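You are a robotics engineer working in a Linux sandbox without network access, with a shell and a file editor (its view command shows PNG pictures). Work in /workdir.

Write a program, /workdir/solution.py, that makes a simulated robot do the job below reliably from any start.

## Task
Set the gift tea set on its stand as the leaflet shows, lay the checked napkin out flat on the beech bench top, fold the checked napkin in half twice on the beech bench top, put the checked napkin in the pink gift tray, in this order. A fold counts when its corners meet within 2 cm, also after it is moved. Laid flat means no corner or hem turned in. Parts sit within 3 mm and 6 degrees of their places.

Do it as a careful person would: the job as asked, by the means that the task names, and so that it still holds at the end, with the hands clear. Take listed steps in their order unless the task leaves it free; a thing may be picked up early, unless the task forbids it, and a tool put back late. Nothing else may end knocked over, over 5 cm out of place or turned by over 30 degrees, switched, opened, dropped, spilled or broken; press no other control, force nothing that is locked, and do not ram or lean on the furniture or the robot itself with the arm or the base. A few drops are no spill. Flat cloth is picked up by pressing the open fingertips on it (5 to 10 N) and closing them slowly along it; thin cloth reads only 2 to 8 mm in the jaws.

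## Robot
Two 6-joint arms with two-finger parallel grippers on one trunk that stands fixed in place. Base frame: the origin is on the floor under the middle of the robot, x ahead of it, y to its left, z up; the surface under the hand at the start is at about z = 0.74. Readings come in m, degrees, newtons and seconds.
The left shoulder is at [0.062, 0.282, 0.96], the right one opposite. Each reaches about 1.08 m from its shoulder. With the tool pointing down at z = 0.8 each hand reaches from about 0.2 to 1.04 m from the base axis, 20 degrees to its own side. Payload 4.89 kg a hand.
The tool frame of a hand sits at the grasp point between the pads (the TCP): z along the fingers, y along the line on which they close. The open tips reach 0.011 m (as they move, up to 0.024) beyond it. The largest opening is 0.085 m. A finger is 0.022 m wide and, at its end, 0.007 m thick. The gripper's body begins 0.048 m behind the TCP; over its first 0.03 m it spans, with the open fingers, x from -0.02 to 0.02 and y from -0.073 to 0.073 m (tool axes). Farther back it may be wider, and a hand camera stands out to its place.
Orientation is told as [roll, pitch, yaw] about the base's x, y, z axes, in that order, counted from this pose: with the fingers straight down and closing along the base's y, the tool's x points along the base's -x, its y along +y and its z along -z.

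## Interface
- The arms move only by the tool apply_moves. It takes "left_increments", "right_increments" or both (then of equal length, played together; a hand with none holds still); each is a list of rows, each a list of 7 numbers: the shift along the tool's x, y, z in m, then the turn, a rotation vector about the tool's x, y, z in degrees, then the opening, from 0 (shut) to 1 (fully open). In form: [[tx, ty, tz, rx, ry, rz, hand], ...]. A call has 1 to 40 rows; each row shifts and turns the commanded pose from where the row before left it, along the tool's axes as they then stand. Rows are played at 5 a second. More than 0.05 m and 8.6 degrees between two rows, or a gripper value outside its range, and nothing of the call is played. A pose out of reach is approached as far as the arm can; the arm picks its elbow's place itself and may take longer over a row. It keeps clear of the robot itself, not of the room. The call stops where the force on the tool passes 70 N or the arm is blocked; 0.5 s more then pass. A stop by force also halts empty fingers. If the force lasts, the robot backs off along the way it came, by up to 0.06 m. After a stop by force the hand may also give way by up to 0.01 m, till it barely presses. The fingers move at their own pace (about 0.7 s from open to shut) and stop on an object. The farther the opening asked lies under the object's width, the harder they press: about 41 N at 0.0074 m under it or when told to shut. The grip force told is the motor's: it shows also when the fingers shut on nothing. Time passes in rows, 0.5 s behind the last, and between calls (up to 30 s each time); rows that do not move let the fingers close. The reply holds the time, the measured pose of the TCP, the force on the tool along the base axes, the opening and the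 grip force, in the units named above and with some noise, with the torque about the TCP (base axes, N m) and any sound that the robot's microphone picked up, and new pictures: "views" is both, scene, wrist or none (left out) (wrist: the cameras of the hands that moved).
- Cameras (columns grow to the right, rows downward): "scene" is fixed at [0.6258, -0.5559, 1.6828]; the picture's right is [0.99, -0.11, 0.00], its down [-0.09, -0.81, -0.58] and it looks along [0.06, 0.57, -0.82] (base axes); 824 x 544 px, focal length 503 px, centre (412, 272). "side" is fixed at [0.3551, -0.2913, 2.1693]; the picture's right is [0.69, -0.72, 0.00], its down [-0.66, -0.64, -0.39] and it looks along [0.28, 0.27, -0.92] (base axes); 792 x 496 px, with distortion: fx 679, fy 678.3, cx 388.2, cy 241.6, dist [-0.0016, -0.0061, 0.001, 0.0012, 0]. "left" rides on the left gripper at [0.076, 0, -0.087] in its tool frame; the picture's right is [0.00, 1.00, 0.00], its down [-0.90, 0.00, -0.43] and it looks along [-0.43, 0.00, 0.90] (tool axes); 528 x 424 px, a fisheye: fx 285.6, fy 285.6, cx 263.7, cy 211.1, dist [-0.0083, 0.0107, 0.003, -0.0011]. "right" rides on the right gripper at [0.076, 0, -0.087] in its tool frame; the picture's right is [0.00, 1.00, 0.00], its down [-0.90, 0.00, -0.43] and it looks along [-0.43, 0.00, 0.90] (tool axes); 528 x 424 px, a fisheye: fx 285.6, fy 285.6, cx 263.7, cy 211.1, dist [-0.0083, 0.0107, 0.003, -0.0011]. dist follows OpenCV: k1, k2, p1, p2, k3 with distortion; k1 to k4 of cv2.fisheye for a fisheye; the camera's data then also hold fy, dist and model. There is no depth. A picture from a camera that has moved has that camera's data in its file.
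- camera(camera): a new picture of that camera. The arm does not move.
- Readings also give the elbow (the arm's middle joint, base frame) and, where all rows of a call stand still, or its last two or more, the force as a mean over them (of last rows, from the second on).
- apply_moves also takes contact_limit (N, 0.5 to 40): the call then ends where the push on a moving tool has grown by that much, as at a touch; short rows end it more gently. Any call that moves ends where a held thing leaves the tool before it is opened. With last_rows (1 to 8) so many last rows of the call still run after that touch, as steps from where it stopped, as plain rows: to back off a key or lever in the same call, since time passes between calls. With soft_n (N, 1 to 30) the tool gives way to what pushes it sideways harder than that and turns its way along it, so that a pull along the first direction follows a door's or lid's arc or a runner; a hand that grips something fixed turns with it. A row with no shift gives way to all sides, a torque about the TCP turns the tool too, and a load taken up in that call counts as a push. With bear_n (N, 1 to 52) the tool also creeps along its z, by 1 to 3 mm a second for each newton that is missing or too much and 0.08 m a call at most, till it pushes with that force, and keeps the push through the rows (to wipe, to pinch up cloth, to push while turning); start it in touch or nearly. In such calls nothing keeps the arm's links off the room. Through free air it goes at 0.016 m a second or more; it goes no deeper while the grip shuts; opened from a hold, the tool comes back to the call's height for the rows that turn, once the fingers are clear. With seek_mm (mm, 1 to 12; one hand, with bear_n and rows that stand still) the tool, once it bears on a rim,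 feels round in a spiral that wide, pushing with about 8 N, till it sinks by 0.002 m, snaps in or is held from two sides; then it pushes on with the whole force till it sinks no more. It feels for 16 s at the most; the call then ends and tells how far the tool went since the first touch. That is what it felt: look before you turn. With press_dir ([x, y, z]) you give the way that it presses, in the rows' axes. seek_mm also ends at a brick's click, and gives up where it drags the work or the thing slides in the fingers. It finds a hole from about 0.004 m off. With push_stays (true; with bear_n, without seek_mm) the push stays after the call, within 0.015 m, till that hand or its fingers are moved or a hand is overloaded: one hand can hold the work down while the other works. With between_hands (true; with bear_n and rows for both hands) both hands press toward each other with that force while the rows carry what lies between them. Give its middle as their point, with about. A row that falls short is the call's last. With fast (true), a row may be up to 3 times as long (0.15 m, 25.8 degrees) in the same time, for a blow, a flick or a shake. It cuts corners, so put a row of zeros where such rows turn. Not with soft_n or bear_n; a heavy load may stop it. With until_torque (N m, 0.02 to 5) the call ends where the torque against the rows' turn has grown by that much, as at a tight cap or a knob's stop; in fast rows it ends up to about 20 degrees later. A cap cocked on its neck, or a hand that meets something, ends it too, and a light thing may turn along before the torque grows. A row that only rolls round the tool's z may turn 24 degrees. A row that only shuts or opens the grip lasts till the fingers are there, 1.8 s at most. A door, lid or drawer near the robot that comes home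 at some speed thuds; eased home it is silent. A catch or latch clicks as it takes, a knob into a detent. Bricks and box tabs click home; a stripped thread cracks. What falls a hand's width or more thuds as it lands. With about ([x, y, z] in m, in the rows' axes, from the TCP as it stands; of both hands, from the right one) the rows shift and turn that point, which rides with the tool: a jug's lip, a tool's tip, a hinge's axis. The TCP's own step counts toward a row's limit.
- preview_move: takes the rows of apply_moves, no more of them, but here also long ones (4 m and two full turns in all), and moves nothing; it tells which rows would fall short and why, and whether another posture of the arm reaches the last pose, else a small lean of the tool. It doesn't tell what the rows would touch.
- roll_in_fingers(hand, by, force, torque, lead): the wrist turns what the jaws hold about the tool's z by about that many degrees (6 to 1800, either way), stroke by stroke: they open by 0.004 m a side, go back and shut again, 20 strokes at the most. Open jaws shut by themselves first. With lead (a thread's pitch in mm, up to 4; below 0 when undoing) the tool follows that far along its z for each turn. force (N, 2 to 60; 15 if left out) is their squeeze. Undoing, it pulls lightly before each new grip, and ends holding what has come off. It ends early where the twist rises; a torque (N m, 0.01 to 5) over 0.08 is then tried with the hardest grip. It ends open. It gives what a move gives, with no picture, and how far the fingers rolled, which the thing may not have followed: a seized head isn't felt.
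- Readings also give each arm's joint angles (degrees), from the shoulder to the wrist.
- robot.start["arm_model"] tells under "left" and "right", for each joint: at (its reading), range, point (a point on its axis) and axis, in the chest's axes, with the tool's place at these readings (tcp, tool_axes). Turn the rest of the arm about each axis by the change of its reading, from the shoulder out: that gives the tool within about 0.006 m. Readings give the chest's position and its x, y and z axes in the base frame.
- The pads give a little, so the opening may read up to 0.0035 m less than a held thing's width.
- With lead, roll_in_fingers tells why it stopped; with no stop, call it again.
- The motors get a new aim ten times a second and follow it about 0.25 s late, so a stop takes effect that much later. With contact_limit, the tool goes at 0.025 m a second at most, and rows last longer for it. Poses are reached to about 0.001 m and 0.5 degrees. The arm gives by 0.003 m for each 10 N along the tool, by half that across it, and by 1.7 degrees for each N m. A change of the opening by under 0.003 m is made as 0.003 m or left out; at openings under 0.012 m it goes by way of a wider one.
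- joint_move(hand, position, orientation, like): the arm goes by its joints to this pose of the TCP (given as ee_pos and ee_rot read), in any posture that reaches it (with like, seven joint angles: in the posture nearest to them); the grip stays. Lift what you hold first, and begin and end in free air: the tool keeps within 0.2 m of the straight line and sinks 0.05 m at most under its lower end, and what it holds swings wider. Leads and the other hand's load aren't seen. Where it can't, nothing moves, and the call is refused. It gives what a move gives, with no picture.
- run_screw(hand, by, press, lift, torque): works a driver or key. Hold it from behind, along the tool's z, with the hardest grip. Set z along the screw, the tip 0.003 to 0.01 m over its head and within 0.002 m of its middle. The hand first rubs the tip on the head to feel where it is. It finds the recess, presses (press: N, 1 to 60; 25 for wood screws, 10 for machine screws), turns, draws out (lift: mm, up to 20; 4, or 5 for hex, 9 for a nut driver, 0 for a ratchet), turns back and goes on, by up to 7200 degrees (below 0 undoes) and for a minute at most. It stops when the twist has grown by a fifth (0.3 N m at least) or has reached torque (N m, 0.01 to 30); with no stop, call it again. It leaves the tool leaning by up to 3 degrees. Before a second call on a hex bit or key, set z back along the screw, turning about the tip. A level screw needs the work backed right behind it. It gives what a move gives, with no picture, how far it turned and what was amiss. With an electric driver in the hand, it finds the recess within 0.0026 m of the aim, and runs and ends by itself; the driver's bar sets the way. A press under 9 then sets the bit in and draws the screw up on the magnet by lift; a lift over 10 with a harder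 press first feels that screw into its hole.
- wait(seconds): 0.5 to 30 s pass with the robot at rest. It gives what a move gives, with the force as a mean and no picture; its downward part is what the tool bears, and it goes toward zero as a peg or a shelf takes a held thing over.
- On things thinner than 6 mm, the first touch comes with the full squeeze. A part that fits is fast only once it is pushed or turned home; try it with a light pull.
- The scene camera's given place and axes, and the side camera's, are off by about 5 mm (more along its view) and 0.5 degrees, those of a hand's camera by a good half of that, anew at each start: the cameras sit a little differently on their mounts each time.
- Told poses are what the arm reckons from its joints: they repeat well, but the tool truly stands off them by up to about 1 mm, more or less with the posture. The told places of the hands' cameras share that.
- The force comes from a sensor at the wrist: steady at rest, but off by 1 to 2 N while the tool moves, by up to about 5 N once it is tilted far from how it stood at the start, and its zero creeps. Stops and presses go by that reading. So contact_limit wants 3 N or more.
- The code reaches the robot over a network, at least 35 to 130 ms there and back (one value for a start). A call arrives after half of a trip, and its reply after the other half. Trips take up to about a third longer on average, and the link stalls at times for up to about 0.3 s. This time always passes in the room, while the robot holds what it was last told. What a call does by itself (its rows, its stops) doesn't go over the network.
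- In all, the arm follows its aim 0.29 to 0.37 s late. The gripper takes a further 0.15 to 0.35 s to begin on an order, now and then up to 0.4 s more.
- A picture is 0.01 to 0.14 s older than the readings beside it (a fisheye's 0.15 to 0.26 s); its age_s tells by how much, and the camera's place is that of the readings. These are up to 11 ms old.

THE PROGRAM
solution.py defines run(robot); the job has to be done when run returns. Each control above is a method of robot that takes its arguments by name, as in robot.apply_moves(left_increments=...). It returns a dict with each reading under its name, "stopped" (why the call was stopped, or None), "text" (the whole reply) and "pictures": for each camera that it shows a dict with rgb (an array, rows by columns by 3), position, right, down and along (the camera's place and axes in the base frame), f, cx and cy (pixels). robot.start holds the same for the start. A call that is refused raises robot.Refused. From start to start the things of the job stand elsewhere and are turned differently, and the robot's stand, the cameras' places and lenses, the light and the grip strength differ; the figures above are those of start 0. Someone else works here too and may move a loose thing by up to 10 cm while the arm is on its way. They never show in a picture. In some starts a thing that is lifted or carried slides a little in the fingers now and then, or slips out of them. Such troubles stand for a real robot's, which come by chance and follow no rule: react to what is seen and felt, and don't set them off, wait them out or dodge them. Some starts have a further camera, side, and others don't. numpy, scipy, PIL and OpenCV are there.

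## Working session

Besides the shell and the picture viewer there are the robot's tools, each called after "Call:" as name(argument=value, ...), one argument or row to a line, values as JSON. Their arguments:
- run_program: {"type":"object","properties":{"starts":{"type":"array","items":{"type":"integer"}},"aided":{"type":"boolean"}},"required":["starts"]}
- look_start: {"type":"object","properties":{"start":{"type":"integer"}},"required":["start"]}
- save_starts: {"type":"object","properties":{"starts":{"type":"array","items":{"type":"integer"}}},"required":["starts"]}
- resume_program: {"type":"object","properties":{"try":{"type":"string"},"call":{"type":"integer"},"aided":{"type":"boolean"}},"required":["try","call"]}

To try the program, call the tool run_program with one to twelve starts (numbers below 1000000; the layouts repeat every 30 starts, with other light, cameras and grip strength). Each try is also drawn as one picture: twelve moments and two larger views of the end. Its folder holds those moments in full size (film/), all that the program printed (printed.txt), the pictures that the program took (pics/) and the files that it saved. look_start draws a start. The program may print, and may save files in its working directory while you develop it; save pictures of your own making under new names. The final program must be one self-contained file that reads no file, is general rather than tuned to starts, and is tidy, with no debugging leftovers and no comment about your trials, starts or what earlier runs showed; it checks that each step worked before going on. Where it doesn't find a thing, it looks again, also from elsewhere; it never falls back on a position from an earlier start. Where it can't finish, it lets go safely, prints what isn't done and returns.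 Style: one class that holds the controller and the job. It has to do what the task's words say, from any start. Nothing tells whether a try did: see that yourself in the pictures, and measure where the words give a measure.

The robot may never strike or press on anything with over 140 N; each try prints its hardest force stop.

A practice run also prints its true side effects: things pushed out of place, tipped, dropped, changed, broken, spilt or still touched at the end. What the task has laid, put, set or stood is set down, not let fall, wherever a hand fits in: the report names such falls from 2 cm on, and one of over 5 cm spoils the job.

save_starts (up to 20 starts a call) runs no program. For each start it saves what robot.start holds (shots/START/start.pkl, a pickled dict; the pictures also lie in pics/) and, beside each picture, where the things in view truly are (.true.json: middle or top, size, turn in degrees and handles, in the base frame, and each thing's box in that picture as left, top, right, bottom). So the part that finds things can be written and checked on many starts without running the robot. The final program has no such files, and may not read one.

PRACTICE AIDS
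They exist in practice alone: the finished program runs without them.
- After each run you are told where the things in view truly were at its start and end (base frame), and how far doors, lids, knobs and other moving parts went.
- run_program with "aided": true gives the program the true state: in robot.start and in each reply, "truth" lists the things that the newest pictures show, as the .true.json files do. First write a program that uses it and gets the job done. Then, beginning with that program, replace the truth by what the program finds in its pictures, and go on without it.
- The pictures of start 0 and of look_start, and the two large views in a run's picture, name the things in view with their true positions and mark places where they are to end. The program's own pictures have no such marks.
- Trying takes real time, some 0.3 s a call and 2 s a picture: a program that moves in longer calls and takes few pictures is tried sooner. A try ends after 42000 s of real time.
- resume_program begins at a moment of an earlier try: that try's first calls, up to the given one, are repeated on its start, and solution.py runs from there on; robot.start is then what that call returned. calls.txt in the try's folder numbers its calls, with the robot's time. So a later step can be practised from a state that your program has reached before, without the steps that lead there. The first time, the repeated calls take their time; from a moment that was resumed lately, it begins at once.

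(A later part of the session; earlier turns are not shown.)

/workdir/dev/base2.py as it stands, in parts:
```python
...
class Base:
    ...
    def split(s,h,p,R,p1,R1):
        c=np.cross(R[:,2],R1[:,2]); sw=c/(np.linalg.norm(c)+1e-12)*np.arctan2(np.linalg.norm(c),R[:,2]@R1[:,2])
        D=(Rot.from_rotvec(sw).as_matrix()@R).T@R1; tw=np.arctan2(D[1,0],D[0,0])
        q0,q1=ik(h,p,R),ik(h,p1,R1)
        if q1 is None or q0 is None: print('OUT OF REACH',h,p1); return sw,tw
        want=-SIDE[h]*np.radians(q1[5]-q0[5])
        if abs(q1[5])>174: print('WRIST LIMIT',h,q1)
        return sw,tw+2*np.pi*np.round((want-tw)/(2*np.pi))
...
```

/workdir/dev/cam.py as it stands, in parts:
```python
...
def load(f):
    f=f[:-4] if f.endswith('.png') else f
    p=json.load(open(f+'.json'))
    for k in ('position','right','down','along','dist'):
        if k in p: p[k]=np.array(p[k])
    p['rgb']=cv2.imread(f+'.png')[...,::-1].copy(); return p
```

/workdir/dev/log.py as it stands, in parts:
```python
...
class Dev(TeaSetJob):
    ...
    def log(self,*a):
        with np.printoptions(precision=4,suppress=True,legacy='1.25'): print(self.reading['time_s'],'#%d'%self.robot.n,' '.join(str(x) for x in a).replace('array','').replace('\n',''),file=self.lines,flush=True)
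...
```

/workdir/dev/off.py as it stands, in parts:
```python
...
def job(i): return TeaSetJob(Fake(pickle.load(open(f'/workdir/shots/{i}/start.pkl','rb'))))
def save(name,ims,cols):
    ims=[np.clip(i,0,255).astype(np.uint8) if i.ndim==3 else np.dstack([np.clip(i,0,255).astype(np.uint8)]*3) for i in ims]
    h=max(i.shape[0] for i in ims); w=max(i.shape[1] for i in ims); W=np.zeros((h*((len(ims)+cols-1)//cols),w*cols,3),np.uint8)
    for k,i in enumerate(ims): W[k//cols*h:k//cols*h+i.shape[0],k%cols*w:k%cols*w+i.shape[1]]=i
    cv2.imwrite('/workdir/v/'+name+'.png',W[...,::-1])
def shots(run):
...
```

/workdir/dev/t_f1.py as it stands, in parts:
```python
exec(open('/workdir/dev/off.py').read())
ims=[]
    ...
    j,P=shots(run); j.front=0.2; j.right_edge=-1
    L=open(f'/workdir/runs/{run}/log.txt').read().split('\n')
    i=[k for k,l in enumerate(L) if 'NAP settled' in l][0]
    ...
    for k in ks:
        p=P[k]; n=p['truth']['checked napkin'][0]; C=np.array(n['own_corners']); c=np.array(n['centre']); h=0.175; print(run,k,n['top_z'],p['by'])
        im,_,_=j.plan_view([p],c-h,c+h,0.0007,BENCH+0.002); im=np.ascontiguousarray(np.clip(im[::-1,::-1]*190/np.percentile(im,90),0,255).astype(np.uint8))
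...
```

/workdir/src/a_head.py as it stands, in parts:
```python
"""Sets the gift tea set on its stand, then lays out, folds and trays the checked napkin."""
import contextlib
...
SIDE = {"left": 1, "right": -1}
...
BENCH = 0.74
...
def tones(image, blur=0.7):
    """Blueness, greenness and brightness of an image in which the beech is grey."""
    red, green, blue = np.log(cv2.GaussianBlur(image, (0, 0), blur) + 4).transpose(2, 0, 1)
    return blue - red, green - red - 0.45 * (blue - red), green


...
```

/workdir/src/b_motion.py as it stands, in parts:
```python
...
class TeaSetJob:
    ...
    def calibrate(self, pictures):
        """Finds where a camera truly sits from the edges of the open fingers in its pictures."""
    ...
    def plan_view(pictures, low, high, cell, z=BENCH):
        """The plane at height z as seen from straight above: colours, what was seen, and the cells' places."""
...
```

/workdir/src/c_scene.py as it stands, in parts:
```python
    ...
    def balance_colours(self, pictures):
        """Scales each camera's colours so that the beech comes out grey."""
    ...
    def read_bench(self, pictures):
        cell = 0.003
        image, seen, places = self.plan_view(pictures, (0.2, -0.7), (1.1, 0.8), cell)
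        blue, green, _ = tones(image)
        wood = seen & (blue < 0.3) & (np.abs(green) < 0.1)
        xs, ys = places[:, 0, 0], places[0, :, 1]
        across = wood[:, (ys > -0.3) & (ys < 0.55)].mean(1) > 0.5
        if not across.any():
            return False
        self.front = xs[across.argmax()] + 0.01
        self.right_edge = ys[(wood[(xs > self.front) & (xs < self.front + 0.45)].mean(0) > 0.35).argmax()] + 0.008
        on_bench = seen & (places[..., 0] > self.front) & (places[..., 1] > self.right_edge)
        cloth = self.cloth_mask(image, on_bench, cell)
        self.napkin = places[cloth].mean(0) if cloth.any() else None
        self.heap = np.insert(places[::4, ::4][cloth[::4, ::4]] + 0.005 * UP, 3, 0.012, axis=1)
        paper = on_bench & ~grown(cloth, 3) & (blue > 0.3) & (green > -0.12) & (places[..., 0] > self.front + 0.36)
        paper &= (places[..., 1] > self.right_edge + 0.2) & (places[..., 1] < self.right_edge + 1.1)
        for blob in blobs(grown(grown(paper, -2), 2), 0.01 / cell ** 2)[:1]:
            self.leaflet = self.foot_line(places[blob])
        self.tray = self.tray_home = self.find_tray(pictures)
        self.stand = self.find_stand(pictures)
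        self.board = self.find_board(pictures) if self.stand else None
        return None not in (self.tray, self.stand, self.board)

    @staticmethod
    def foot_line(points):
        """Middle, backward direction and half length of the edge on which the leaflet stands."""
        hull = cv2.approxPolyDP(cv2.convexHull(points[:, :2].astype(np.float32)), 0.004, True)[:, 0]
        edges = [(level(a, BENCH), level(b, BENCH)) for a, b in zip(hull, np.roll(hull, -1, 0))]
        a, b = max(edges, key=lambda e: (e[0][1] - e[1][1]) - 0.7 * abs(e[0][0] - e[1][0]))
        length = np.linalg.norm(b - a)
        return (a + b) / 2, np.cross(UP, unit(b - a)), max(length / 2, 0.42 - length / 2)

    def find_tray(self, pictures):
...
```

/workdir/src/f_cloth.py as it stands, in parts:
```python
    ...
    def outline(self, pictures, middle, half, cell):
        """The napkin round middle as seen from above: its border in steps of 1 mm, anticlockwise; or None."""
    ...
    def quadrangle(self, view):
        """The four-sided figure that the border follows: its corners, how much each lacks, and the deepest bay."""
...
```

```bash
cd /workdir && for s in 0 19 16 12 9; do echo == $s; sed -n '/NAP settled/,/NAP second/p' runs/045_start$s/log.txt | grep -vE "shot" | cut -c1-170; done; cat > dev/t_f2.py <<'E'
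exec(open('/workdir/dev/off.py').read())
ims=[]; label=sys.argv[1]
for run in sys.argv[2:]:
    j,P=shots(run); j.front=0.2; j.right_edge=-1
    L=open(f'/workdir/runs/{run}/log.txt').read().split('\n')
    i=[k for k,l in enumerate(L) if 'NAP '+label in l][-1]
    ks=[int(l.split()[3]) for l in L[i:] if ' shot ' in l][:1]
    for k in ks:
        p=P[k]; n=p['truth']['checked napkin'][0]; C=np.array(n['own_corners']); c=np.array(n['centre']); h=0.11; cell=0.00058
        im,_,_=j.plan_view([p],c-h,c+h,cell,BENCH+0.002); im=np.ascontiguousarray(np.clip(im[::-1,::-1]*190/np.percentile(im,90),0,255).astype(np.uint8))
        px=lambda o:(int((c[1]+h-o[1])/cell),int((c[0]+h-o[0])/cell))
        for k,o in enumerate(C): cv2.circle(im,px(o),3,[(255,0,0),(255,255,0),(0,255,0),(255,0,255)][k],-1)
        cv2.putText(im,run[-7:],(3,15),0,0.5,(255,255,255)); ims.append(im)
save('sc',ims,4)
E
OMP_NUM_THREADS=1 python3 dev/t_f2.py second 045_start0 045_start19 045_start16 045_start7 045_start12 045_start9 045_start22 045_start24
```

```text
== 0
307.1 #129 NAP settled [[506, 84, 8], [509, -194, 11], [505, -198, 2], [506, 75, 3]] [10, 11, 269, 273, 278, 282] 0.51
310.3 #131 folded (([0.2968, 0.1483, 0.2987, 0.1461]), ([0.0021, 0.0037, 0.0093, 0.0111]), 0.0021)
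316.3 #134 wrong 71
325.2 #137 pinched {'left': 0.0027, 'right': 0.0027}
329.5 #139 NAP hanging [[566, 88, 29], [570, 61, 38], [569, 70, 26], [569, 82, 32]] [7, 13, 15, 18, 22, 29] 0.08
336.6 #142 NAP second [[574, 19, 9], [585, -16, 0], [581, 14, 1], [574, 14, 3]] [7, 8, 12, 30, 32, 38] 0.25
== 19
296.9 #126 NAP settled [[614, -29, 1], [613, -307, 5], [621, -307, 6], [613, -25, 1]] [4, 8, 278, 278, 282, 282] 0.5
300.2 #128 folded (([0.3001, 0.1475, 0.2938, 0.1457]), ([0.0034, 0.0044, 0.0092, 0.0102]), 0.0025)
305.4 #131 wrong 114
314.4 #134 pinched {'left': 0.0028, 'right': 0.0028}
318.5 #136 NAP hanging [[576, -52, 19], [571, -72, 22], [595, -78, 42], [586, -46, 32]] [17, 21, 32, 32, 35, 40] 0.08
325.6 #139 NAP second [[577, -114, 1], [559, -133, 0], [603, -164, 1], [581, -115, 5]] [6, 26, 29, 54, 54, 56] 0.26
== 16
237.9 #99 NAP settled [[653, 157, 3], [657, -124, 8], [665, -122, 1], [653, 154, 2]] [3, 11, 276, 278, 279, 281] 0.5
241.1 #101 folded (([0.2978, 0.1466, 0.2939, 0.1489]), ([0.0048, 0.0011, 0.0133, 0.0089]), 0.0025)
251.6 #105 wrong 32
265.5 #108 pinched {'left': 0.0029, 'right': 0.0036}
269.9 #110 NAP hanging [[581, 123, 29], [584, 85, 34], [587, 103, 28], [580, 119, 30]] [4, 18, 19, 21, 34, 38] 0.07
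276.9 #113 NAP second [[584, 51, 4], [582, 23, 1], [592, 42, 1], [586, 48, 4]] [4, 9, 12, 21, 25, 28] 0.25
== 12
300.6 #127 NAP settled [[774, -47, 1], [762, -329, 2], [760, -331, 2], [777, -50, 1]] [3, 4, 279, 282, 282, 284] 0.51
303.8 #129 folded (([0.2974, 0.1463, 0.2965, 0.1479]), ([0.0034, 0.0024, 0.0117, 0.0122]), 0.0045)
309.3 #132 wrong 7
317.9 #135 pinched {'left': 0.0029, 'right': 0.0032}
322.0 #137 NAP hanging [[725, -71, 20], [731, -89, 23], [735, -87, 29], [723, -67, 24]] [6, 7, 19, 21, 23, 24] 0.07
329.1 #140 NAP second [[736, -136, 3], [739, -142, 1], [745, -153, 3], [735, -136, 4]] [1, 7, 8, 13, 19, 20] 0.25
== 9
304.1 #132 NAP settled [[672, -60, 1], [671, -338, 3], [673, -342, 2], [673, -63, 2]] [3, 5, 275, 278, 279, 282] 0.51
307.3 #134 folded (([0.2985, 0.1456, 0.2952, 0.1472]), ([0.0014, 0.0038, 0.0101, 0.0118]), 0.0029)
312.7 #137 wrong 0
321.0 #140 pinched {'left': 0.0028, 'right': 0.0028}
325.1 #142 NAP hanging [[626, -72, 20], [629, -81, 27], [631, -86, 25], [621, -68, 30]] [6, 12, 12, 16, 16, 21] 0.07
332.0 #145 NAP second [[635, -139, 1], [635, -151, 1], [638, -156, 1], [632, -141, 2]] [4, 6, 10, 12, 16, 17] 0.26
```

View /workdir/v/sc.png

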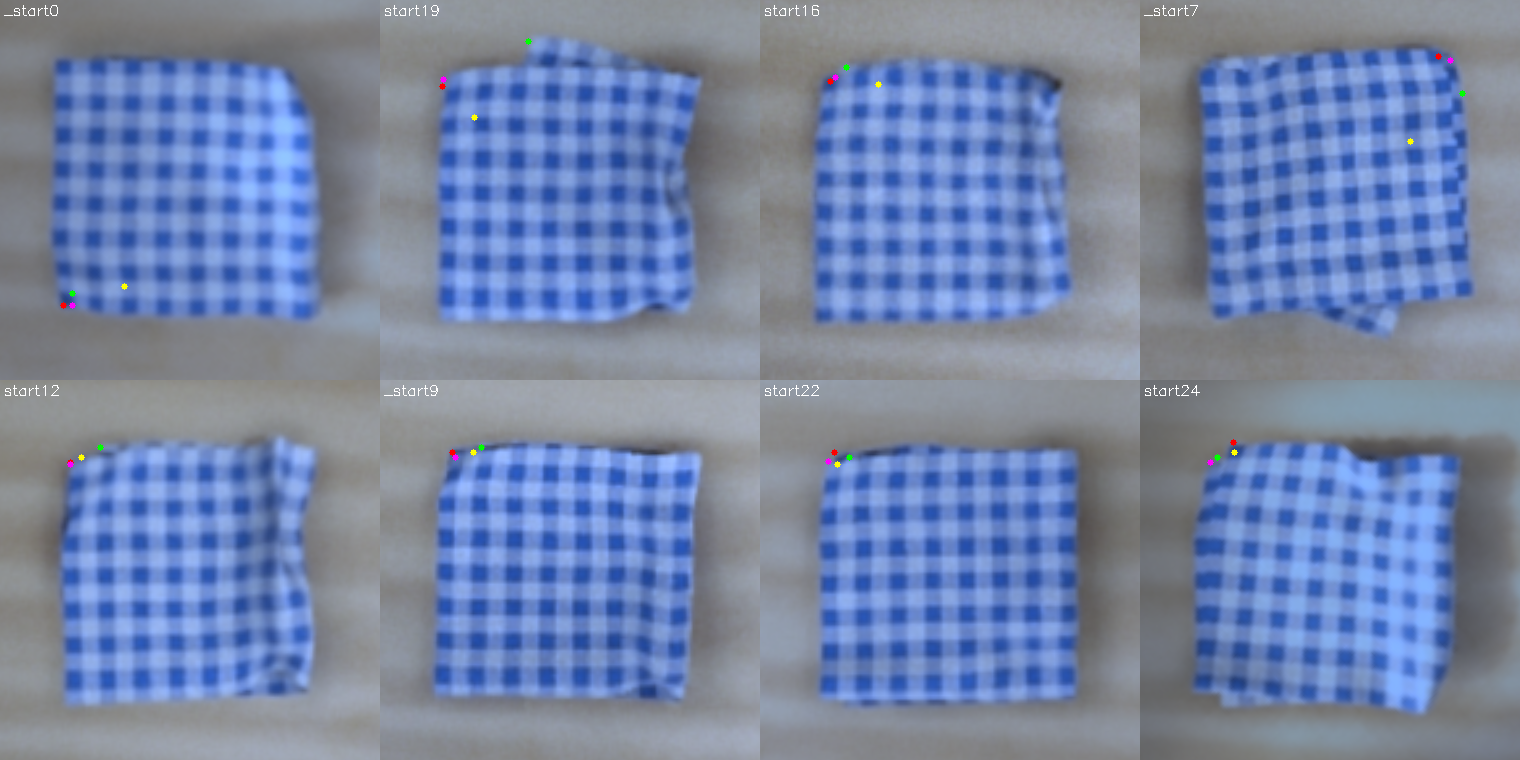

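```bash
cd /workdir && cut -c1-210 runs/045_start5/log.txt | head -60; for s in 0 12 16 2 22 28 9 7; do grep -A1 " load " runs/045_start$s/log.txt >/dev/null; grep -E "pinched \{" runs/045_start$s/log.txt | tail -1; done
```

```text
2.8 #2 shot 0 left overview/survey/main 
2.8 #3 shot 1 right overview/survey/main 
5.7 #5 shot 2 left overview/survey/main 
5.7 #6 shot 3 right overview/survey/main 
12.6 #9 shot 4 right look/see_tray/slide_tray 
34.3 #17 shot 5 right look/see_tray/slide_tray 
38.6 #19 shot 6 left look/see_napkin/lay_out ([[641, 71, 1], [734, 20, 6], [813, 9, 1], [649, 175, 1]], 0.32)
38.6 #19 area 0.315 (([0.0299, 0.0513, 0.0056, 0.0162]), 0.0713, ([0.2604, 0.2193, 0.0723, 0.2023]))
42.4 #20 draw [0.8106 0.0129 0.742 ] 0.2844652716330215 True 90
46.0 #22 shot 7 right pinch/draw_out/lay_out ([[641, 71, 1], [734, 20, 6], [813, 9, 1], [649, 175, 1]], 0.32)
46.0 #22 offset right [ 0.0005 -0.0024  0.    ]
56.3 #25 pinched {'right': 0.0015}
64.8 #28 shot 8 left look/see_napkin/spread_by_second ([[619, 40, 1], [519, -8, 2], [438, -171, 16], [687, -65, 1]], 0.42)
64.8 #28 second -0.12187004217540448 [ 0.6854 -0.0629  0.742 ] 0.2218115943595269
70.5 #30 shot 9 left pinch/spread_by_second/lay_out ([[619, 40, 1], [519, -8, 2], [438, -171, 16], [687, -65, 1]], 0.42)
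70.5 #30 offset left [-0.0001 -0.0007  0.    ]
81.0 #33 pinched {'left': 0.0019}
100.7 #46 gap 0.262 [-0.45 -0.5  -0.4  -0.35 -0.55  0.6 ] (45, 35, 45, 45) {'left': -1.0, 'right': 1.0}
118.2 #52 shot 10 right look/see_napkin/lay_out ([[424, 115, -88], [415, -169, -84], [628, -182, 2], [621, 104, 1]], 0.72)
118.2 #52 area 0.677 (([0.0055, 0.0024, 0.0064, 0.012 ]), 0.0056, ([0.288 , 0.2053, 0.2916, 0.2139]))
118.2 #52 pair 0.8926768659054791 [(([0.4283, 0.1118, 0.742 ]), 0.12), (([ 0.4295, -0.1729,  0.742 ]), 0.05)]
126.3 #54 shot 11 left pinch/spread_by_pair/lay_out ([[424, 115, -88], [415, -169, -84], [628, -182, 2], [621, 104, 1]], 0.72)
126.3 #54 offset left [-0.0096  0.0105  0.    ]
126.3 #55 shot 12 right pinch/spread_by_pair/lay_out ([[424, 115, -88], [415, -169, -84], [628, -182, 2], [621, 104, 1]], 0.72)
126.3 #55 offset right [-0.0095 -0.003   0.    ]
136.8 #58 pinched {'left': 0.0, 'right': 0.0019}
136.8 #58 TROUBLE a pinch came up empty None the tool's z of: [60.0, -280.0]right joints allow a turn about the tool's z of: [100.0, -240.0]chest position: [0.0, 0.0, 0.96]chest axes: [[1.0, 0.0, 0.0001], [0.0,
148.8 #63 shot 13 right look/see_napkin/lay_out ([[430, 110, -89], [423, -174, -88], [621, -185, 1], [619, 106, 1]], 0.71)
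148.8 #63 area 0.667 (([0.0043, 0.0055, 0.0071, 0.0112]), 0.0019, ([0.29  , 0.2067, 0.292 , 0.2041]))
148.8 #63 pair -0.4464283989203291 [(([0.4252, 0.1067, 0.742 ]), 0.12), (([ 0.4251, -0.1801,  0.742 ]), -0.14)]
152.9 #65 shot 14 left pinch/spread_by_pair/lay_out ([[430, 110, -89], [423, -174, -88], [621, -185, 1], [619, 106, 1]], 0.71)
152.9 #65 offset left [-0.007   0.0078  0.    ]
152.9 #66 shot 15 right pinch/spread_by_pair/lay_out ([[430, 110, -89], [423, -174, -88], [621, -185, 1], [619, 106, 1]], 0.71)
152.9 #66 offset right [-0.0091  0.0024  0.    ]
163.4 #69 pinched {'left': 0.0015, 'right': 0.0019}
181.8 #82 gap 0.262 [-1.1  -0.6  -0.4  -0.4  -0.45  2.1 ] (45, 35, 30, 42) {'left': 1.0, 'right': -1.0}
199.4 #88 shot 16 right look/see_napkin/lay_out ([[530, 99, 7], [588, -178, 2], [435, -198, 6], [435, 89, 13]], 0.66)
199.4 #88 area 0.651 (([0.0003, 0.0132, 0.0051, 0.0212]), 0.0015, ([0.1928, 0.2949, 0.2074, 0.293 ]))
199.4 #88 draw [0.6147 0.1004 0.742 ] 0.25377338051545073 True 90
205.8 #90 shot 17 right pinch/draw_out/lay_out ([[530, 99, 7], [588, -178, 2], [435, -198, 6], [435, 89, 13]], 0.66)
205.8 #90 offset right [-0.0021 -0.0001  0.    ]
212.3 #93 pinched {'right': 0.0019}
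220.9 #96 shot 18 left look/see_napkin/spread_by_second ([[449, -115, 41], [590, -172, 2], [439, -207, 7], [421, -71, -33]], 0.3)
220.9 #96 second -1.776874245149846 [ 0.6023 -0.1893  0.742 ] -0.730065777586205
228.8 #98 shot 19 left pinch/spread_by_second/lay_out ([[449, -115, 41], [590, -172, 2], [439, -207, 7], [420, -71, -33]], 0.3)
228.8 #98 offset left [0.0029 0.0038 0.    ]
239.2 #101 pinched {'left': 0.0019}
251.7 #108 gap 0.16507885383775983 [-0.6   0.35  1.45] (45, 35, 30, 42) {'left': 1.0, 'right': 1.0}
269.4 #114 shot 20 right look/see_napkin/lay_out ([[597, -55, 4], [584, 53, 1], [419, 58, 1], [489, -57, 14]], 0.44)
269.4 #114 area 0.421 (([0.0091, 0.0261, 0.0012, 0.0094]), 0.088, ([0.2262, 0.1972, 0.1645, 0.2255]))
269.4 #114 draw [ 0.6401 -0.1281  0.742 ] 0.028474643346119377 True 90
272.8 #116 shot 21 right pinch/draw_out/lay_out ([[597, -55, 4], [584, 53, 1], [419, 58, 1], [489, -57, 14]], 0.44)
272.8 #116 offset right [-0.0027  0.0074  0.    ]
283.2 #119 pinched {'right': 0.003}
292.8 #122 shot 22 left look/see_napkin/spread_by_second ([[535, -177, 16], [581, -43, 1], [460, 69, 1], [472, -67, 16]], 0.37)
292.8 #122 second -0.3164996044437367 [0.474  0.0915 0.742 ] 0.3785323988842775
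296.8 #124 shot 23 left pinch/spread_by_second/lay_out ([[535, -177, 16], [581, -43, 1], [460, 69, 1], [472, -67, 16]], 0.37)
296.8 #124 offset left [-0.0001  0.0003  0.    ]
302.3 #127 pinched {'left': 0.0022}
324.2 #142 gap 0.27 [-0.75 -0.8  -0.45 -0.35 -0.45 -0.6  -0.45] (45, 35, 30, 42) {'left': 1.0, 'right': -1.0}
388.1 #162 pinched {'right': 0.0024}
379.9 #159 pinched {'right': 0.0036}
331.1 #132 pinched {'right': 0.0019}
396.1 #156 pinched {'right': 0.0028}
369.6 #150 pinched {'right': 0.0023}
358.4 #142 pinched {'right': 0.0028}
383.5 #166 pinched {'right': 0.002}
798.3 #336 pinched {'right': 0.0026}
```

View /workdir/runs/045_start5/film.png

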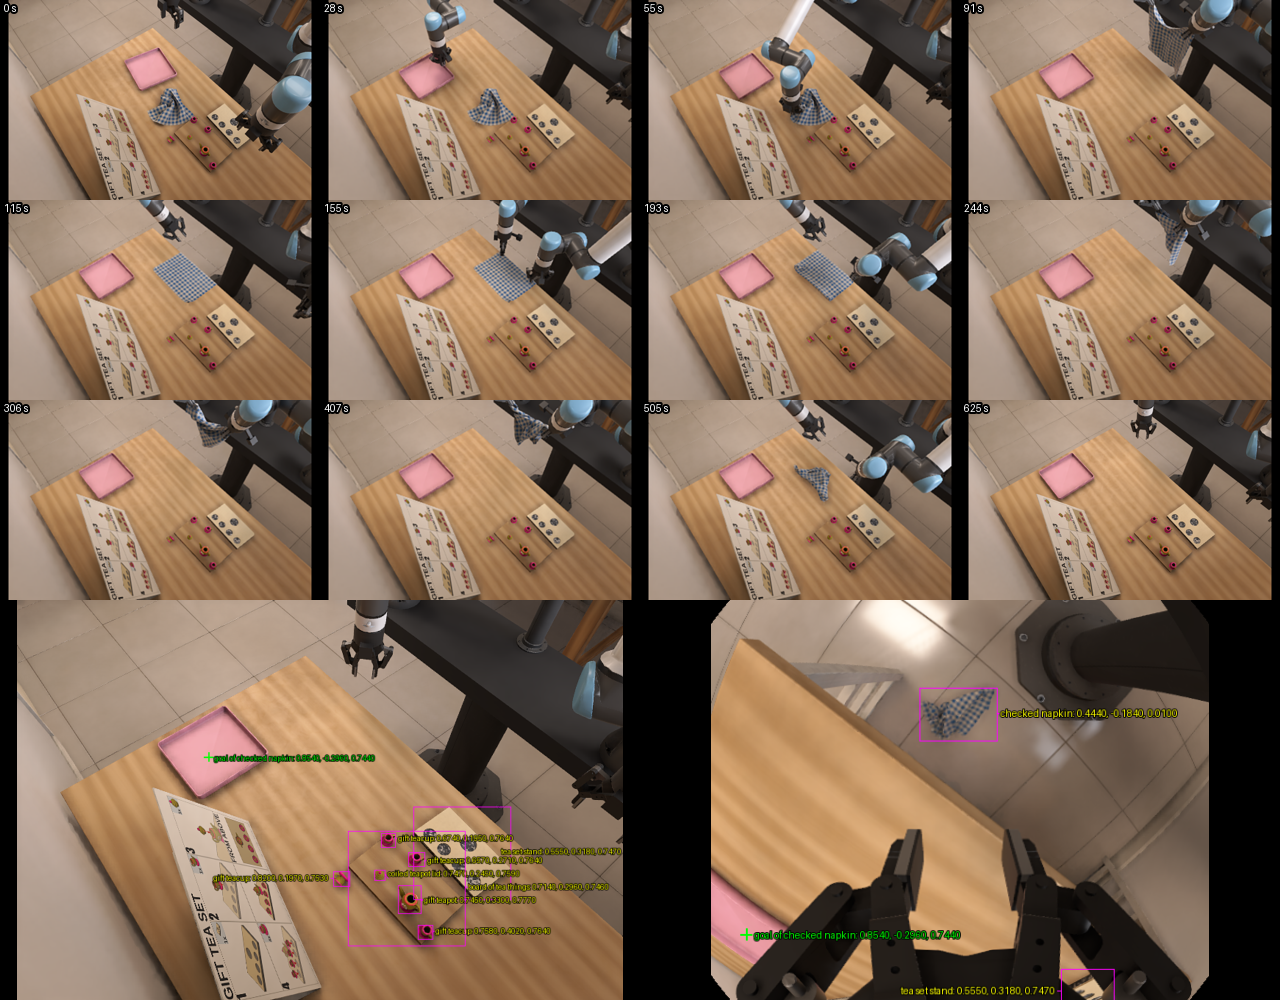

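```bash
cd /workdir && cat > dev/t_edge.py <<'E'
exec(open('/workdir/dev/off.py').read())
import os
R=sorted(glob.glob('runs/04[1-5]_start*'))+sorted(glob.glob('runs/039_start*'))
D={}
for r in R:
    run=r[5:]; j,P=shots(run); P=P[:4]
    j.balance={h:np.ones(3,np.float32) for h in SIDE}
    j.balance_colours(P)
    for h in SIDE: j.calibrate([p for p in P if p['hand']==h])
    n=int(run.split('start')[1]); T=None
    for p in P:
        T=T or p['truth'].get('beech bench top')
    D[run]=([{k:(v.astype(np.float16) if k=='rgb' else v) for k,v in p.items() if k not in('reading',)} for p in P],T[0])
pickle.dump(D,open('v/surveys.pkl','wb')); print(len(D),T)
E
OMP_NUM_THREADS=1 python3 dev/t_edge.py
cat > dev/t_edge2.py <<'E'
exec(open('/workdir/dev/off.py').read())
D=pickle.load(open('v/surveys.pkl','rb')); j=job(0); out=[]
for run,(P,T) in D.items():
    for p in P: p['rgb']=p['rgb'].astype(np.float32)
    j.find_tray=j.find_stand=j.find_board=lambda P:None
    j.read_bench(P); e=(j.front-(T['top'][0]-T['size'][1]/2),j.right_edge-(T['top'][1]-T['size'][0]/2))
    out.append('%s %d %d'%(run.replace('_start',':'),1000*e[0],1000*e[1]))
print(' | '.join(out))
E
OMP_NUM_THREADS=1 python3 dev/t_edge2.py
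```

```text
53 [{'name': 'beech bench top', 'top': [0.83, 0.295, 0.74], 'size': [1.25, 0.78], 'yaw': -90.0}]
041:0 1 0 | 041:3 0 2 | 041:4 0 0 | 041:7 1 1 | 042:0 1 0 | 042:11 -1 0 | 042:15 0 -1 | 042:19 -1 -2 | 042:20 2 -1 | 042:24 -1 -2 | 042:25 -2 -1 | 042:3 0 2 | 042:7 1 1 | 042:8 0 0 | 043:1 1 -1 | 043:10 -3 -1 | 043:12 1 -1 | 043:13 -1 -3 | 043:14 0 0 | 043:16 1 -2 | 043:2 1 1 | 043:5 -64 -51 | 043:6 0 2 | 043:9 0 0 | 044:17 -1 -1 | 044:18 0 1 | 044:21 -1 0 | 044:22 -1 0 | 044:23 0 3 | 044:26 0 4 | 044:27 1 -1 | 044:28 0 3 | 044:29 0 0 | 045:0 1 0 | 045:12 1 -1 | 045:13 -1 -3 | 045:16 1 -2 | 045:19 -1 -2 | 045:2 1 1 | 045:22 -1 0 | 045:24 -1 -2 | 045:28 0 3 | 045:5 -154 -3 | 045:7 1 1 | 045:9 0 0 | 039:0 -1 0 | 039:13 -1 0 | 039:19 -1 -2 | 039:2 1 1 | 039:24 -1 -2 | 039:25 -2 -1 | 039:28 0 3 | 039:7 1 1
```

```bash
cd /workdir && cat > dev/t_edge3.py <<'E'
exec(open('/workdir/dev/off.py').read())
D=pickle.load(open('v/surveys.pkl','rb')); j=job(0); ims=[]
for run in ('045_start5','043_start5','042_start11','042_start25','044_start23','044_start26','043_start1','044_start18'):
    P,T=D[run]
    for p in P: p['rgb']=p['rgb'].astype(np.float32)
    im,seen,pl=j.plan_view(P,(0.15,-0.7),(0.9,0.8),0.004); b,g,br=tones(im)
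    ims+=[im[::-1,::-1]*170/np.median(im[seen]),np.clip(128+b*300,0,255)[::-1,::-1]]
save('sc',ims,4)
E
OMP_NUM_THREADS=1 python3 dev/t_edge3.py
```

```text
(no output)
```

View /workdir/v/sc.png

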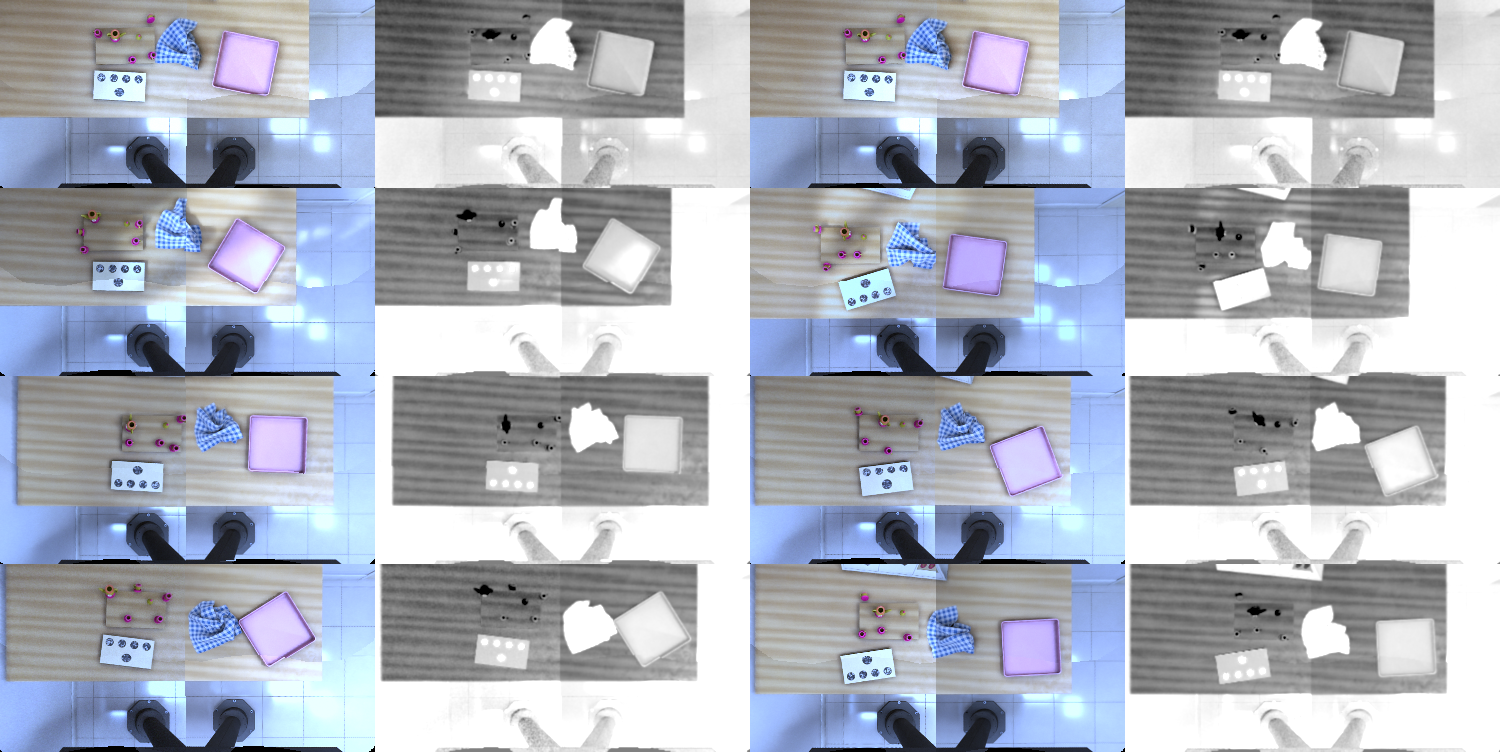

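```bash
cd /workdir && python3 - <<'E'
s=open('src/c_scene.py').read()
old=s[s.index('        wood = seen & (blue < 0.3) & (np.abs(green) < 0.1)\n        xs, ys'):s.index('        on_bench = seen & (places[..., 0] > self.front) & (places[..., 1] > self.right_edge)\n        cloth')]
new='''        xs, ys = places[:, 0, 0], places[0, :, 1]
        self.front = self.bench_edge(xs, np.where(seen, blue, 0.5)[:, (ys > -0.3) & (ys < 0.55)])
        self.right_edge = self.bench_edge(ys, np.where(seen, blue, 0.5)[(xs > self.front) & (xs < self.front + 0.45)].T)
'''
s=s.replace(old,new)
s=s.replace('''    @staticmethod
    def foot_line''','''    @staticmethod
    def bench_edge(positions, blue):
        """The position at which the rows of a blueness map drop most steeply from the floor's tone to the beech's."""
        profile = np.clip(np.percentile(blue, 35, axis=1), -0.1, 0.6)
        drop = (profile[:-6] - profile[6:]) * (profile[6:] < 0.15)
        return positions[3 + gaussian_filter1d(drop, 1.5).argmax()] + 0.006

    @staticmethod
    def foot_line''')
open('src/c_scene.py','w').write(s)
E
OMP_NUM_THREADS=1 python3 dev/t_edge2.py; for s in 13 7; do grep -B4 -A3 "not where" runs/045_start$s/log.txt | cut -c1-200; done; grep -E "area|TROUBLE|pair|draw|second " runs/045_start13/log.txt | cut -c1-170
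```

```text
041:0 -5 -1 | 041:3 -4 0 | 041:4 707 1129 | 041:7 -5 0 | 042:0 -5 -1 | 042:11 -5 -1 | 042:15 -4 0 | 042:19 -5 -4 | 042:20 -1 -3 | 042:24 -5 -1 | 042:25 -6 -3 | 042:3 -4 0 | 042:7 -5 0 | 042:8 -3 -1 | 043:1 -2 -3 | 043:10 -4 -3 | 043:12 -5 0 | 043:13 -5 -2 | 043:14 -7 -1 | 043:16 -2 -1 | 043:2 -2 0 | 043:5 -5 -2 | 043:6 -1 0 | 043:9 -4 1 | 044:17 -5 -3 | 044:18 -3 0 | 044:21 -5 -2 | 044:22 -2 -1 | 044:23 -3 1 | 044:26 -3 2 | 044:27 -2 0 | 044:28 -4 1 | 044:29 -7 -2 | 045:0 -5 -1 | 045:12 -5 0 | 045:13 -5 -2 | 045:16 -2 -1 | 045:19 -5 -4 | 045:2 -2 0 | 045:22 -5 -1 | 045:24 -5 -1 | 045:28 -4 1 | 045:5 -5 -2 | 045:7 -5 0 | 045:9 -4 1 | 039:0 -5 -1 | 039:13 -5 -2 | 039:19 -5 -4 | 039:2 -2 0 | 039:24 -5 -1 | 039:25 -6 -3 | 039:28 -4 1 | 039:7 -5 0
433.1 #181 folded (([0.2993, 0.1495, 0.2996, 0.1413]), ([0.0042, 0.0025, 0.0113, 0.011 ]), 0.006)
438.4 #183 shot 29 left fold_second/main/run ([[502, -190, 1], [497, -187, 1], [499, 94, 5], [508, 92, 1]], 0.48)
438.4 #184 shot 30 right fold_second/main/run ([[502, -190, 1], [497, -187, 1], [499, 94, 5], [508, 92, 1]], 0.48)
438.4 #184 wrong 192
438.4 #184 TROUBLE the napkin is not where it was seen None
444.7 #187 shot 31 left look/see_napkin/lay_out ([[502, -190, 1], [497, -187, 1], [499, 94, 5], [508, 92, 1]], 0.48)
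444.7 #187 area 0.481 (([0.003 , 0.0118, 0.0103, 0.0044]), 0.0038, ([0.1488, 0.2997, 0.14  , 0.3005]))
444.7 #187 pair 0.43930890188313504 [(([0.639, 0.1  , 0.742]), 0.04), (([ 0.632 , -0.1999,  0.742 ]), -0.07)]
487.2 #208 folded (([0.3013, 0.1404, 0.2934, 0.1446]), ([0.0093, 0.0027, 0.0063, 0.009 ]), 0.0066)
492.4 #210 shot 32 left fold_second/main/run ([[538, -165, 1], [532, -168, 1], [502, 109, 10], [512, 109, 1]], 0.48)
492.4 #211 shot 33 right fold_second/main/run ([[538, -165, 1], [532, -168, 1], [502, 109, 10], [512, 109, 1]], 0.48)
492.4 #211 wrong 226
492.4 #211 TROUBLE the napkin is not where it was seen None
499.1 #214 shot 34 left look/see_napkin/lay_out ([[538, -165, 1], [532, -168, 1], [502, 109, 10], [512, 109, 1]], 0.48)
499.1 #214 area 0.47 (([0.0028, 0.0054, 0.0091, 0.0091]), 0.0054, ([0.1403, 0.2928, 0.1437, 0.302 ]))
499.1 #214 pair 0.747147970025485 [(([0.5034, 0.1132, 0.742 ]), 0.23), (([ 0.5363, -0.1649,  0.742 ]), -0.14)]
40.7 #19 area 0.282 (([0.0655, 0.0008, 0.0392, 0.0073]), 0.0878, ([0.1881, 0.2237, 0.1875, 0.1816]))
40.7 #19 draw [ 0.6213 -0.0352  0.742 ] 0.3571464625809055 True 90
47.7 #21 shot 7 right pinch/draw_out/lay_out ([[619, -32, 1], [752, -46, 2], [805, -31, 1], [642, 77, 1]], 0.3)
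68.5 #27 shot 8 left look/see_napkin/spread_by_second ([[590, -184, 14], [681, -115, 1], [798, -35, 1], [552, 30, 1]], 0.43)
68.5 #27 second 0.15876543363982315 [ 0.7919 -0.0345  0.742 ] 0.3072907682706052
121.5 #53 area 0.409 (([0.0213, 0.0142, 0.0049, 0.0017]), 0.1087, ([0.2033, 0.1065, 0.2025, 0.3363]))
121.5 #53 draw [ 0.5418 -0.0642  0.742 ] 0.2563516870395017 True 90
127.8 #55 shot 11 right pinch/draw_out/lay_out ([[767, -193, 22], [608, -97, 4], [759, 87, 18], [539, -64, 1]], 0.41)
148.4 #61 shot 12 left look/see_napkin/spread_by_second ([[773, -177, 21], [589, -157, 0], [523, 30, 1], [582, -194, 14]], 0.4)
148.4 #61 second -1.9521732582387454 [ 0.5032 -0.0121  0.742 ] -0.9131105341515334
186.6 #77 area 0.528 (([0.0381, 0.0075, 0.0216, 0.004 ]), 0.1198, ([0.2521, 0.1908, 0.2375, 0.2496]))
186.6 #77 draw [ 0.5606 -0.1813  0.742 ] 0.07840697430682594 True 90
190.8 #79 shot 15 right pinch/draw_out/lay_out ([[559, -180, 1], [566, -72, 7], [753, 80, 15], [755, -167, 1]], 0.54)
203.4 #85 shot 16 left look/see_napkin/spread_by_second ([[630, -191, 17], [587, -122, 13], [739, 77, 15], [768, -166, 1]], 0.48)
203.4 #85 second -1.154257837352158 [0.7363 0.0709 0.742 ] -0.7485466236160983
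256.6 #111 area 0.405 (([0.0134, 0.0063, 0.0066, 0.0104]), 0.114, ([0.1866, 0.086 , 0.2403, 0.3349]))
256.6 #111 draw [ 0.5393 -0.0722  0.742 ] 0.3123465077093904 True 90
259.8 #113 shot 19 right pinch/draw_out/lay_out ([[768, -226, 11], [537, -73, 1], [763, 64, 33], [620, -89, 1]], 0.42)
273.1 #119 shot 20 left look/see_napkin/spread_by_second ([[800, -234, 11], [628, -190, 14], [610, 42, 27], [616, -152, 1]], 0.36)
273.1 #119 second -0.47026030483638204 [0.6138 0.0602 0.742 ] -0.09145409981788846
312.8 #135 area 0.955 (([0.0187, 0.006 , 0.015 , 0.005 ]), 0.002, ([0.2937, 0.2949, 0.292 , 0.2937]))
353.0 #150 area 0.957 (([0.0143, 0.0065, 0.0086, 0.0091]), 0.0038, ([0.2941, 0.2945, 0.2928, 0.294 ]))
367.8 #156 area 0.957 (([0.0162, 0.0064, 0.0076, 0.0086]), 0.0044, ([0.2966, 0.2934, 0.2924, 0.2938]))
438.4 #184 TROUBLE the napkin is not where it was seen None
444.7 #187 area 0.481 (([0.003 , 0.0118, 0.0103, 0.0044]), 0.0038, ([0.1488, 0.2997, 0.14  , 0.3005]))
444.7 #187 pair 0.43930890188313504 [(([0.639, 0.1  , 0.742]), 0.04), (([ 0.632 , -0.1999,  0.742 ]), -0.07)]
455.4 #190 shot 32 left pinch/spread_by_pair/lay_out ([[502, -190, 1], [497, -187, 1], [499, 94, 5], [508, 92, 1]], 0.48)
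455.4 #191 shot 33 right pinch/spread_by_pair/lay_out ([[502, -190, 1], [497, -187, 1], [499, 94, 5], [508, 92, 1]], 0.48)
501.9 #213 area 0.482 (([0.0017, 0.0088, 0.0162, 0.0029]), 0.0056, ([0.1427, 0.3009, 0.1539, 0.2886]))
501.9 #213 draw [ 0.651  -0.2092  0.742 ] 0.09313696604471194 True 90
507.1 #215 shot 35 right pinch/draw_out/lay_out ([[648, -209, 4], [670, -211, 2], [643, 72, 9], [653, 74, 1]], 0.5)
525.1 #221 shot 36 left look/see_napkin/spread_by_second ([[630, -193, 20], [641, -206, 13], [641, 66, 10], [651, 71, 1]], 0.48)
525.1 #221 second -0.3183184053853044 [0.6401 0.0653 0.742 ] -0.03949878641747373
570.6 #239 area 0.457 (([0.0144, 0.007 , 0.0199, 0.0045]), 0.0062, ([0.2922, 0.1444, 0.2878, 0.1432]))
570.6 #239 draw [ 0.6388 -0.1999  0.742 ] 0.23409315452889873 True 90
573.8 #241 shot 39 right pinch/draw_out/lay_out ([[773, -187, 6], [752, -188, 9], [787, 82, 1], [762, 65, 18]], 0.48)
591.2 #247 shot 40 left look/see_napkin/spread_by_second ([[739, -208, 8], [715, -209, 12], [789, 58, 3], [755, 47, 13]], 0.48)
591.2 #247 second -0.20816562591288384 [0.6543 0.0882 0.742 ] 0.17035604621383288
641.0 #271 area 0.499 (([0.0072, 0.0093, 0.024 , 0.001 ]), 0.0055, ([0.1621, 0.3047, 0.1453, 0.2872]))
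641.0 #271 draw [0.6369 0.0799 0.742 ] 0.13485900498927744 True 60
645.2 #273 shot 43 right pinch/draw_out/lay_out ([[651, -195, 3], [660, -193, 1], [636, 80, 8], [686, 79, 1]], 0.51)
665.5 #279 shot 44 left look/see_napkin/spread_by_second ([[655, -214, 3], [664, -210, 1], [598, -183, 19], [651, 62, 9]], 0.4)
665.5 #279 second -1.44161799294722 [0.6468 0.0679 0.742 ] -0.7220585532330795
705.0 #297 area 0.716 (([0.0067, 0.0207, 0.0039, 0.0009]), 0.0049, ([0.2129, 0.2775, 0.2426, 0.2915]))
705.0 #297 pair -0.3366794982507263 [(([ 0.4929, -0.1475,  0.742 ]), -0.4), (([ 0.769 , -0.1648,  0.742 ]), -0.22)]
710.8 #299 shot 47 left pinch/spread_by_pair/lay_out ([[525, -32, 2], [508, -145, 12], [782, -173, 10], [785, 46, 17]], 0.73)
710.8 #300 shot 48 right pinch/spread_by_pair/lay_out ([[525, -32, 2], [508, -145, 12], [782, -173, 10], [785, 46, 17]], 0.73)
756.2 #320 area 0.947 (([0.008 , 0.0098, 0.0019, 0.018 ]), 0.0013, ([0.2917, 0.2902, 0.2926, 0.2933]))
```

```bash
cd /workdir && python3 - <<'E'
s=open('src/c_scene.py').read()
s=s.replace('''        """The position at which the rows of a blueness map drop most steeply from the floor's tone to the beech's."""''','''        """The first position at which the rows of a blueness map drop steeply from the floor's tone to the beech's."""''')
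s=s.replace('''        drop = (profile[:-6] - profile[6:]) * (profile[6:] < 0.15)
        return positions[3 + gaussian_filter1d(drop, 1.5).argmax()] + 0.006
''','''        drop = gaussian_filter1d((profile[:-6] - profile[6:]) * (profile[6:] < 0.15), 1.5)[:len(profile) // 2]
        return positions[3 + drop.argmax()] + 0.009
''').replace("The first position at which the rows of a blueness map drop steeply","The position in its first half at which a blueness map drops most steeply")
open('src/c_scene.py','w').write(s)
E
OMP_NUM_THREADS=1 python3 dev/t_edge2.py | tr '|' '\n' | awk '{if($2>4||$2<-4||$3>5||$3<-5)print}'
cat > dev/t_lies.py <<'E'
exec(open('/workdir/dev/off.py').read())
ims=[]
for run,k in (('045_start13',29),('045_start7',32),('045_start19',20),('045_start9',21)):
    j,P=shots(run); S=pickle.load(open(f'runs/{run}/states.pkl','rb')); st=pickle.loads(S[30]); j.front,j.right_edge,j.stand=st['front'],st['right_edge'],st['stand']
    c=np.array(P[k]['truth']['checked napkin'][0]['centre']); pts=j.quadrangle(j.outline([P[k-1]],c,0.3,0.00125))['points']
    for pics in ([P[k]],[P[k+1]],P[k:k+2]):
        im,seen,pl=j.plan_view(pics,c-0.19,c+0.19,0.001); im=np.ascontiguousarray(np.clip(im[::-1,::-1]*190/np.percentile(im,90),0,255).astype(np.uint8))
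        px=lambda o:(int((c[1]+0.19-o[1])/0.001),int((c[0]+0.19-o[0])/0.001))
        cv2.polylines(im,[np.array([px(o) for o in pts])],True,(255,128,0),1); ims.append(im)
save('sc',ims[:6]+ims[8::3],4)
E
OMP_NUM_THREADS=1 python3 dev/t_lies.py
```

```text
(no output)
```

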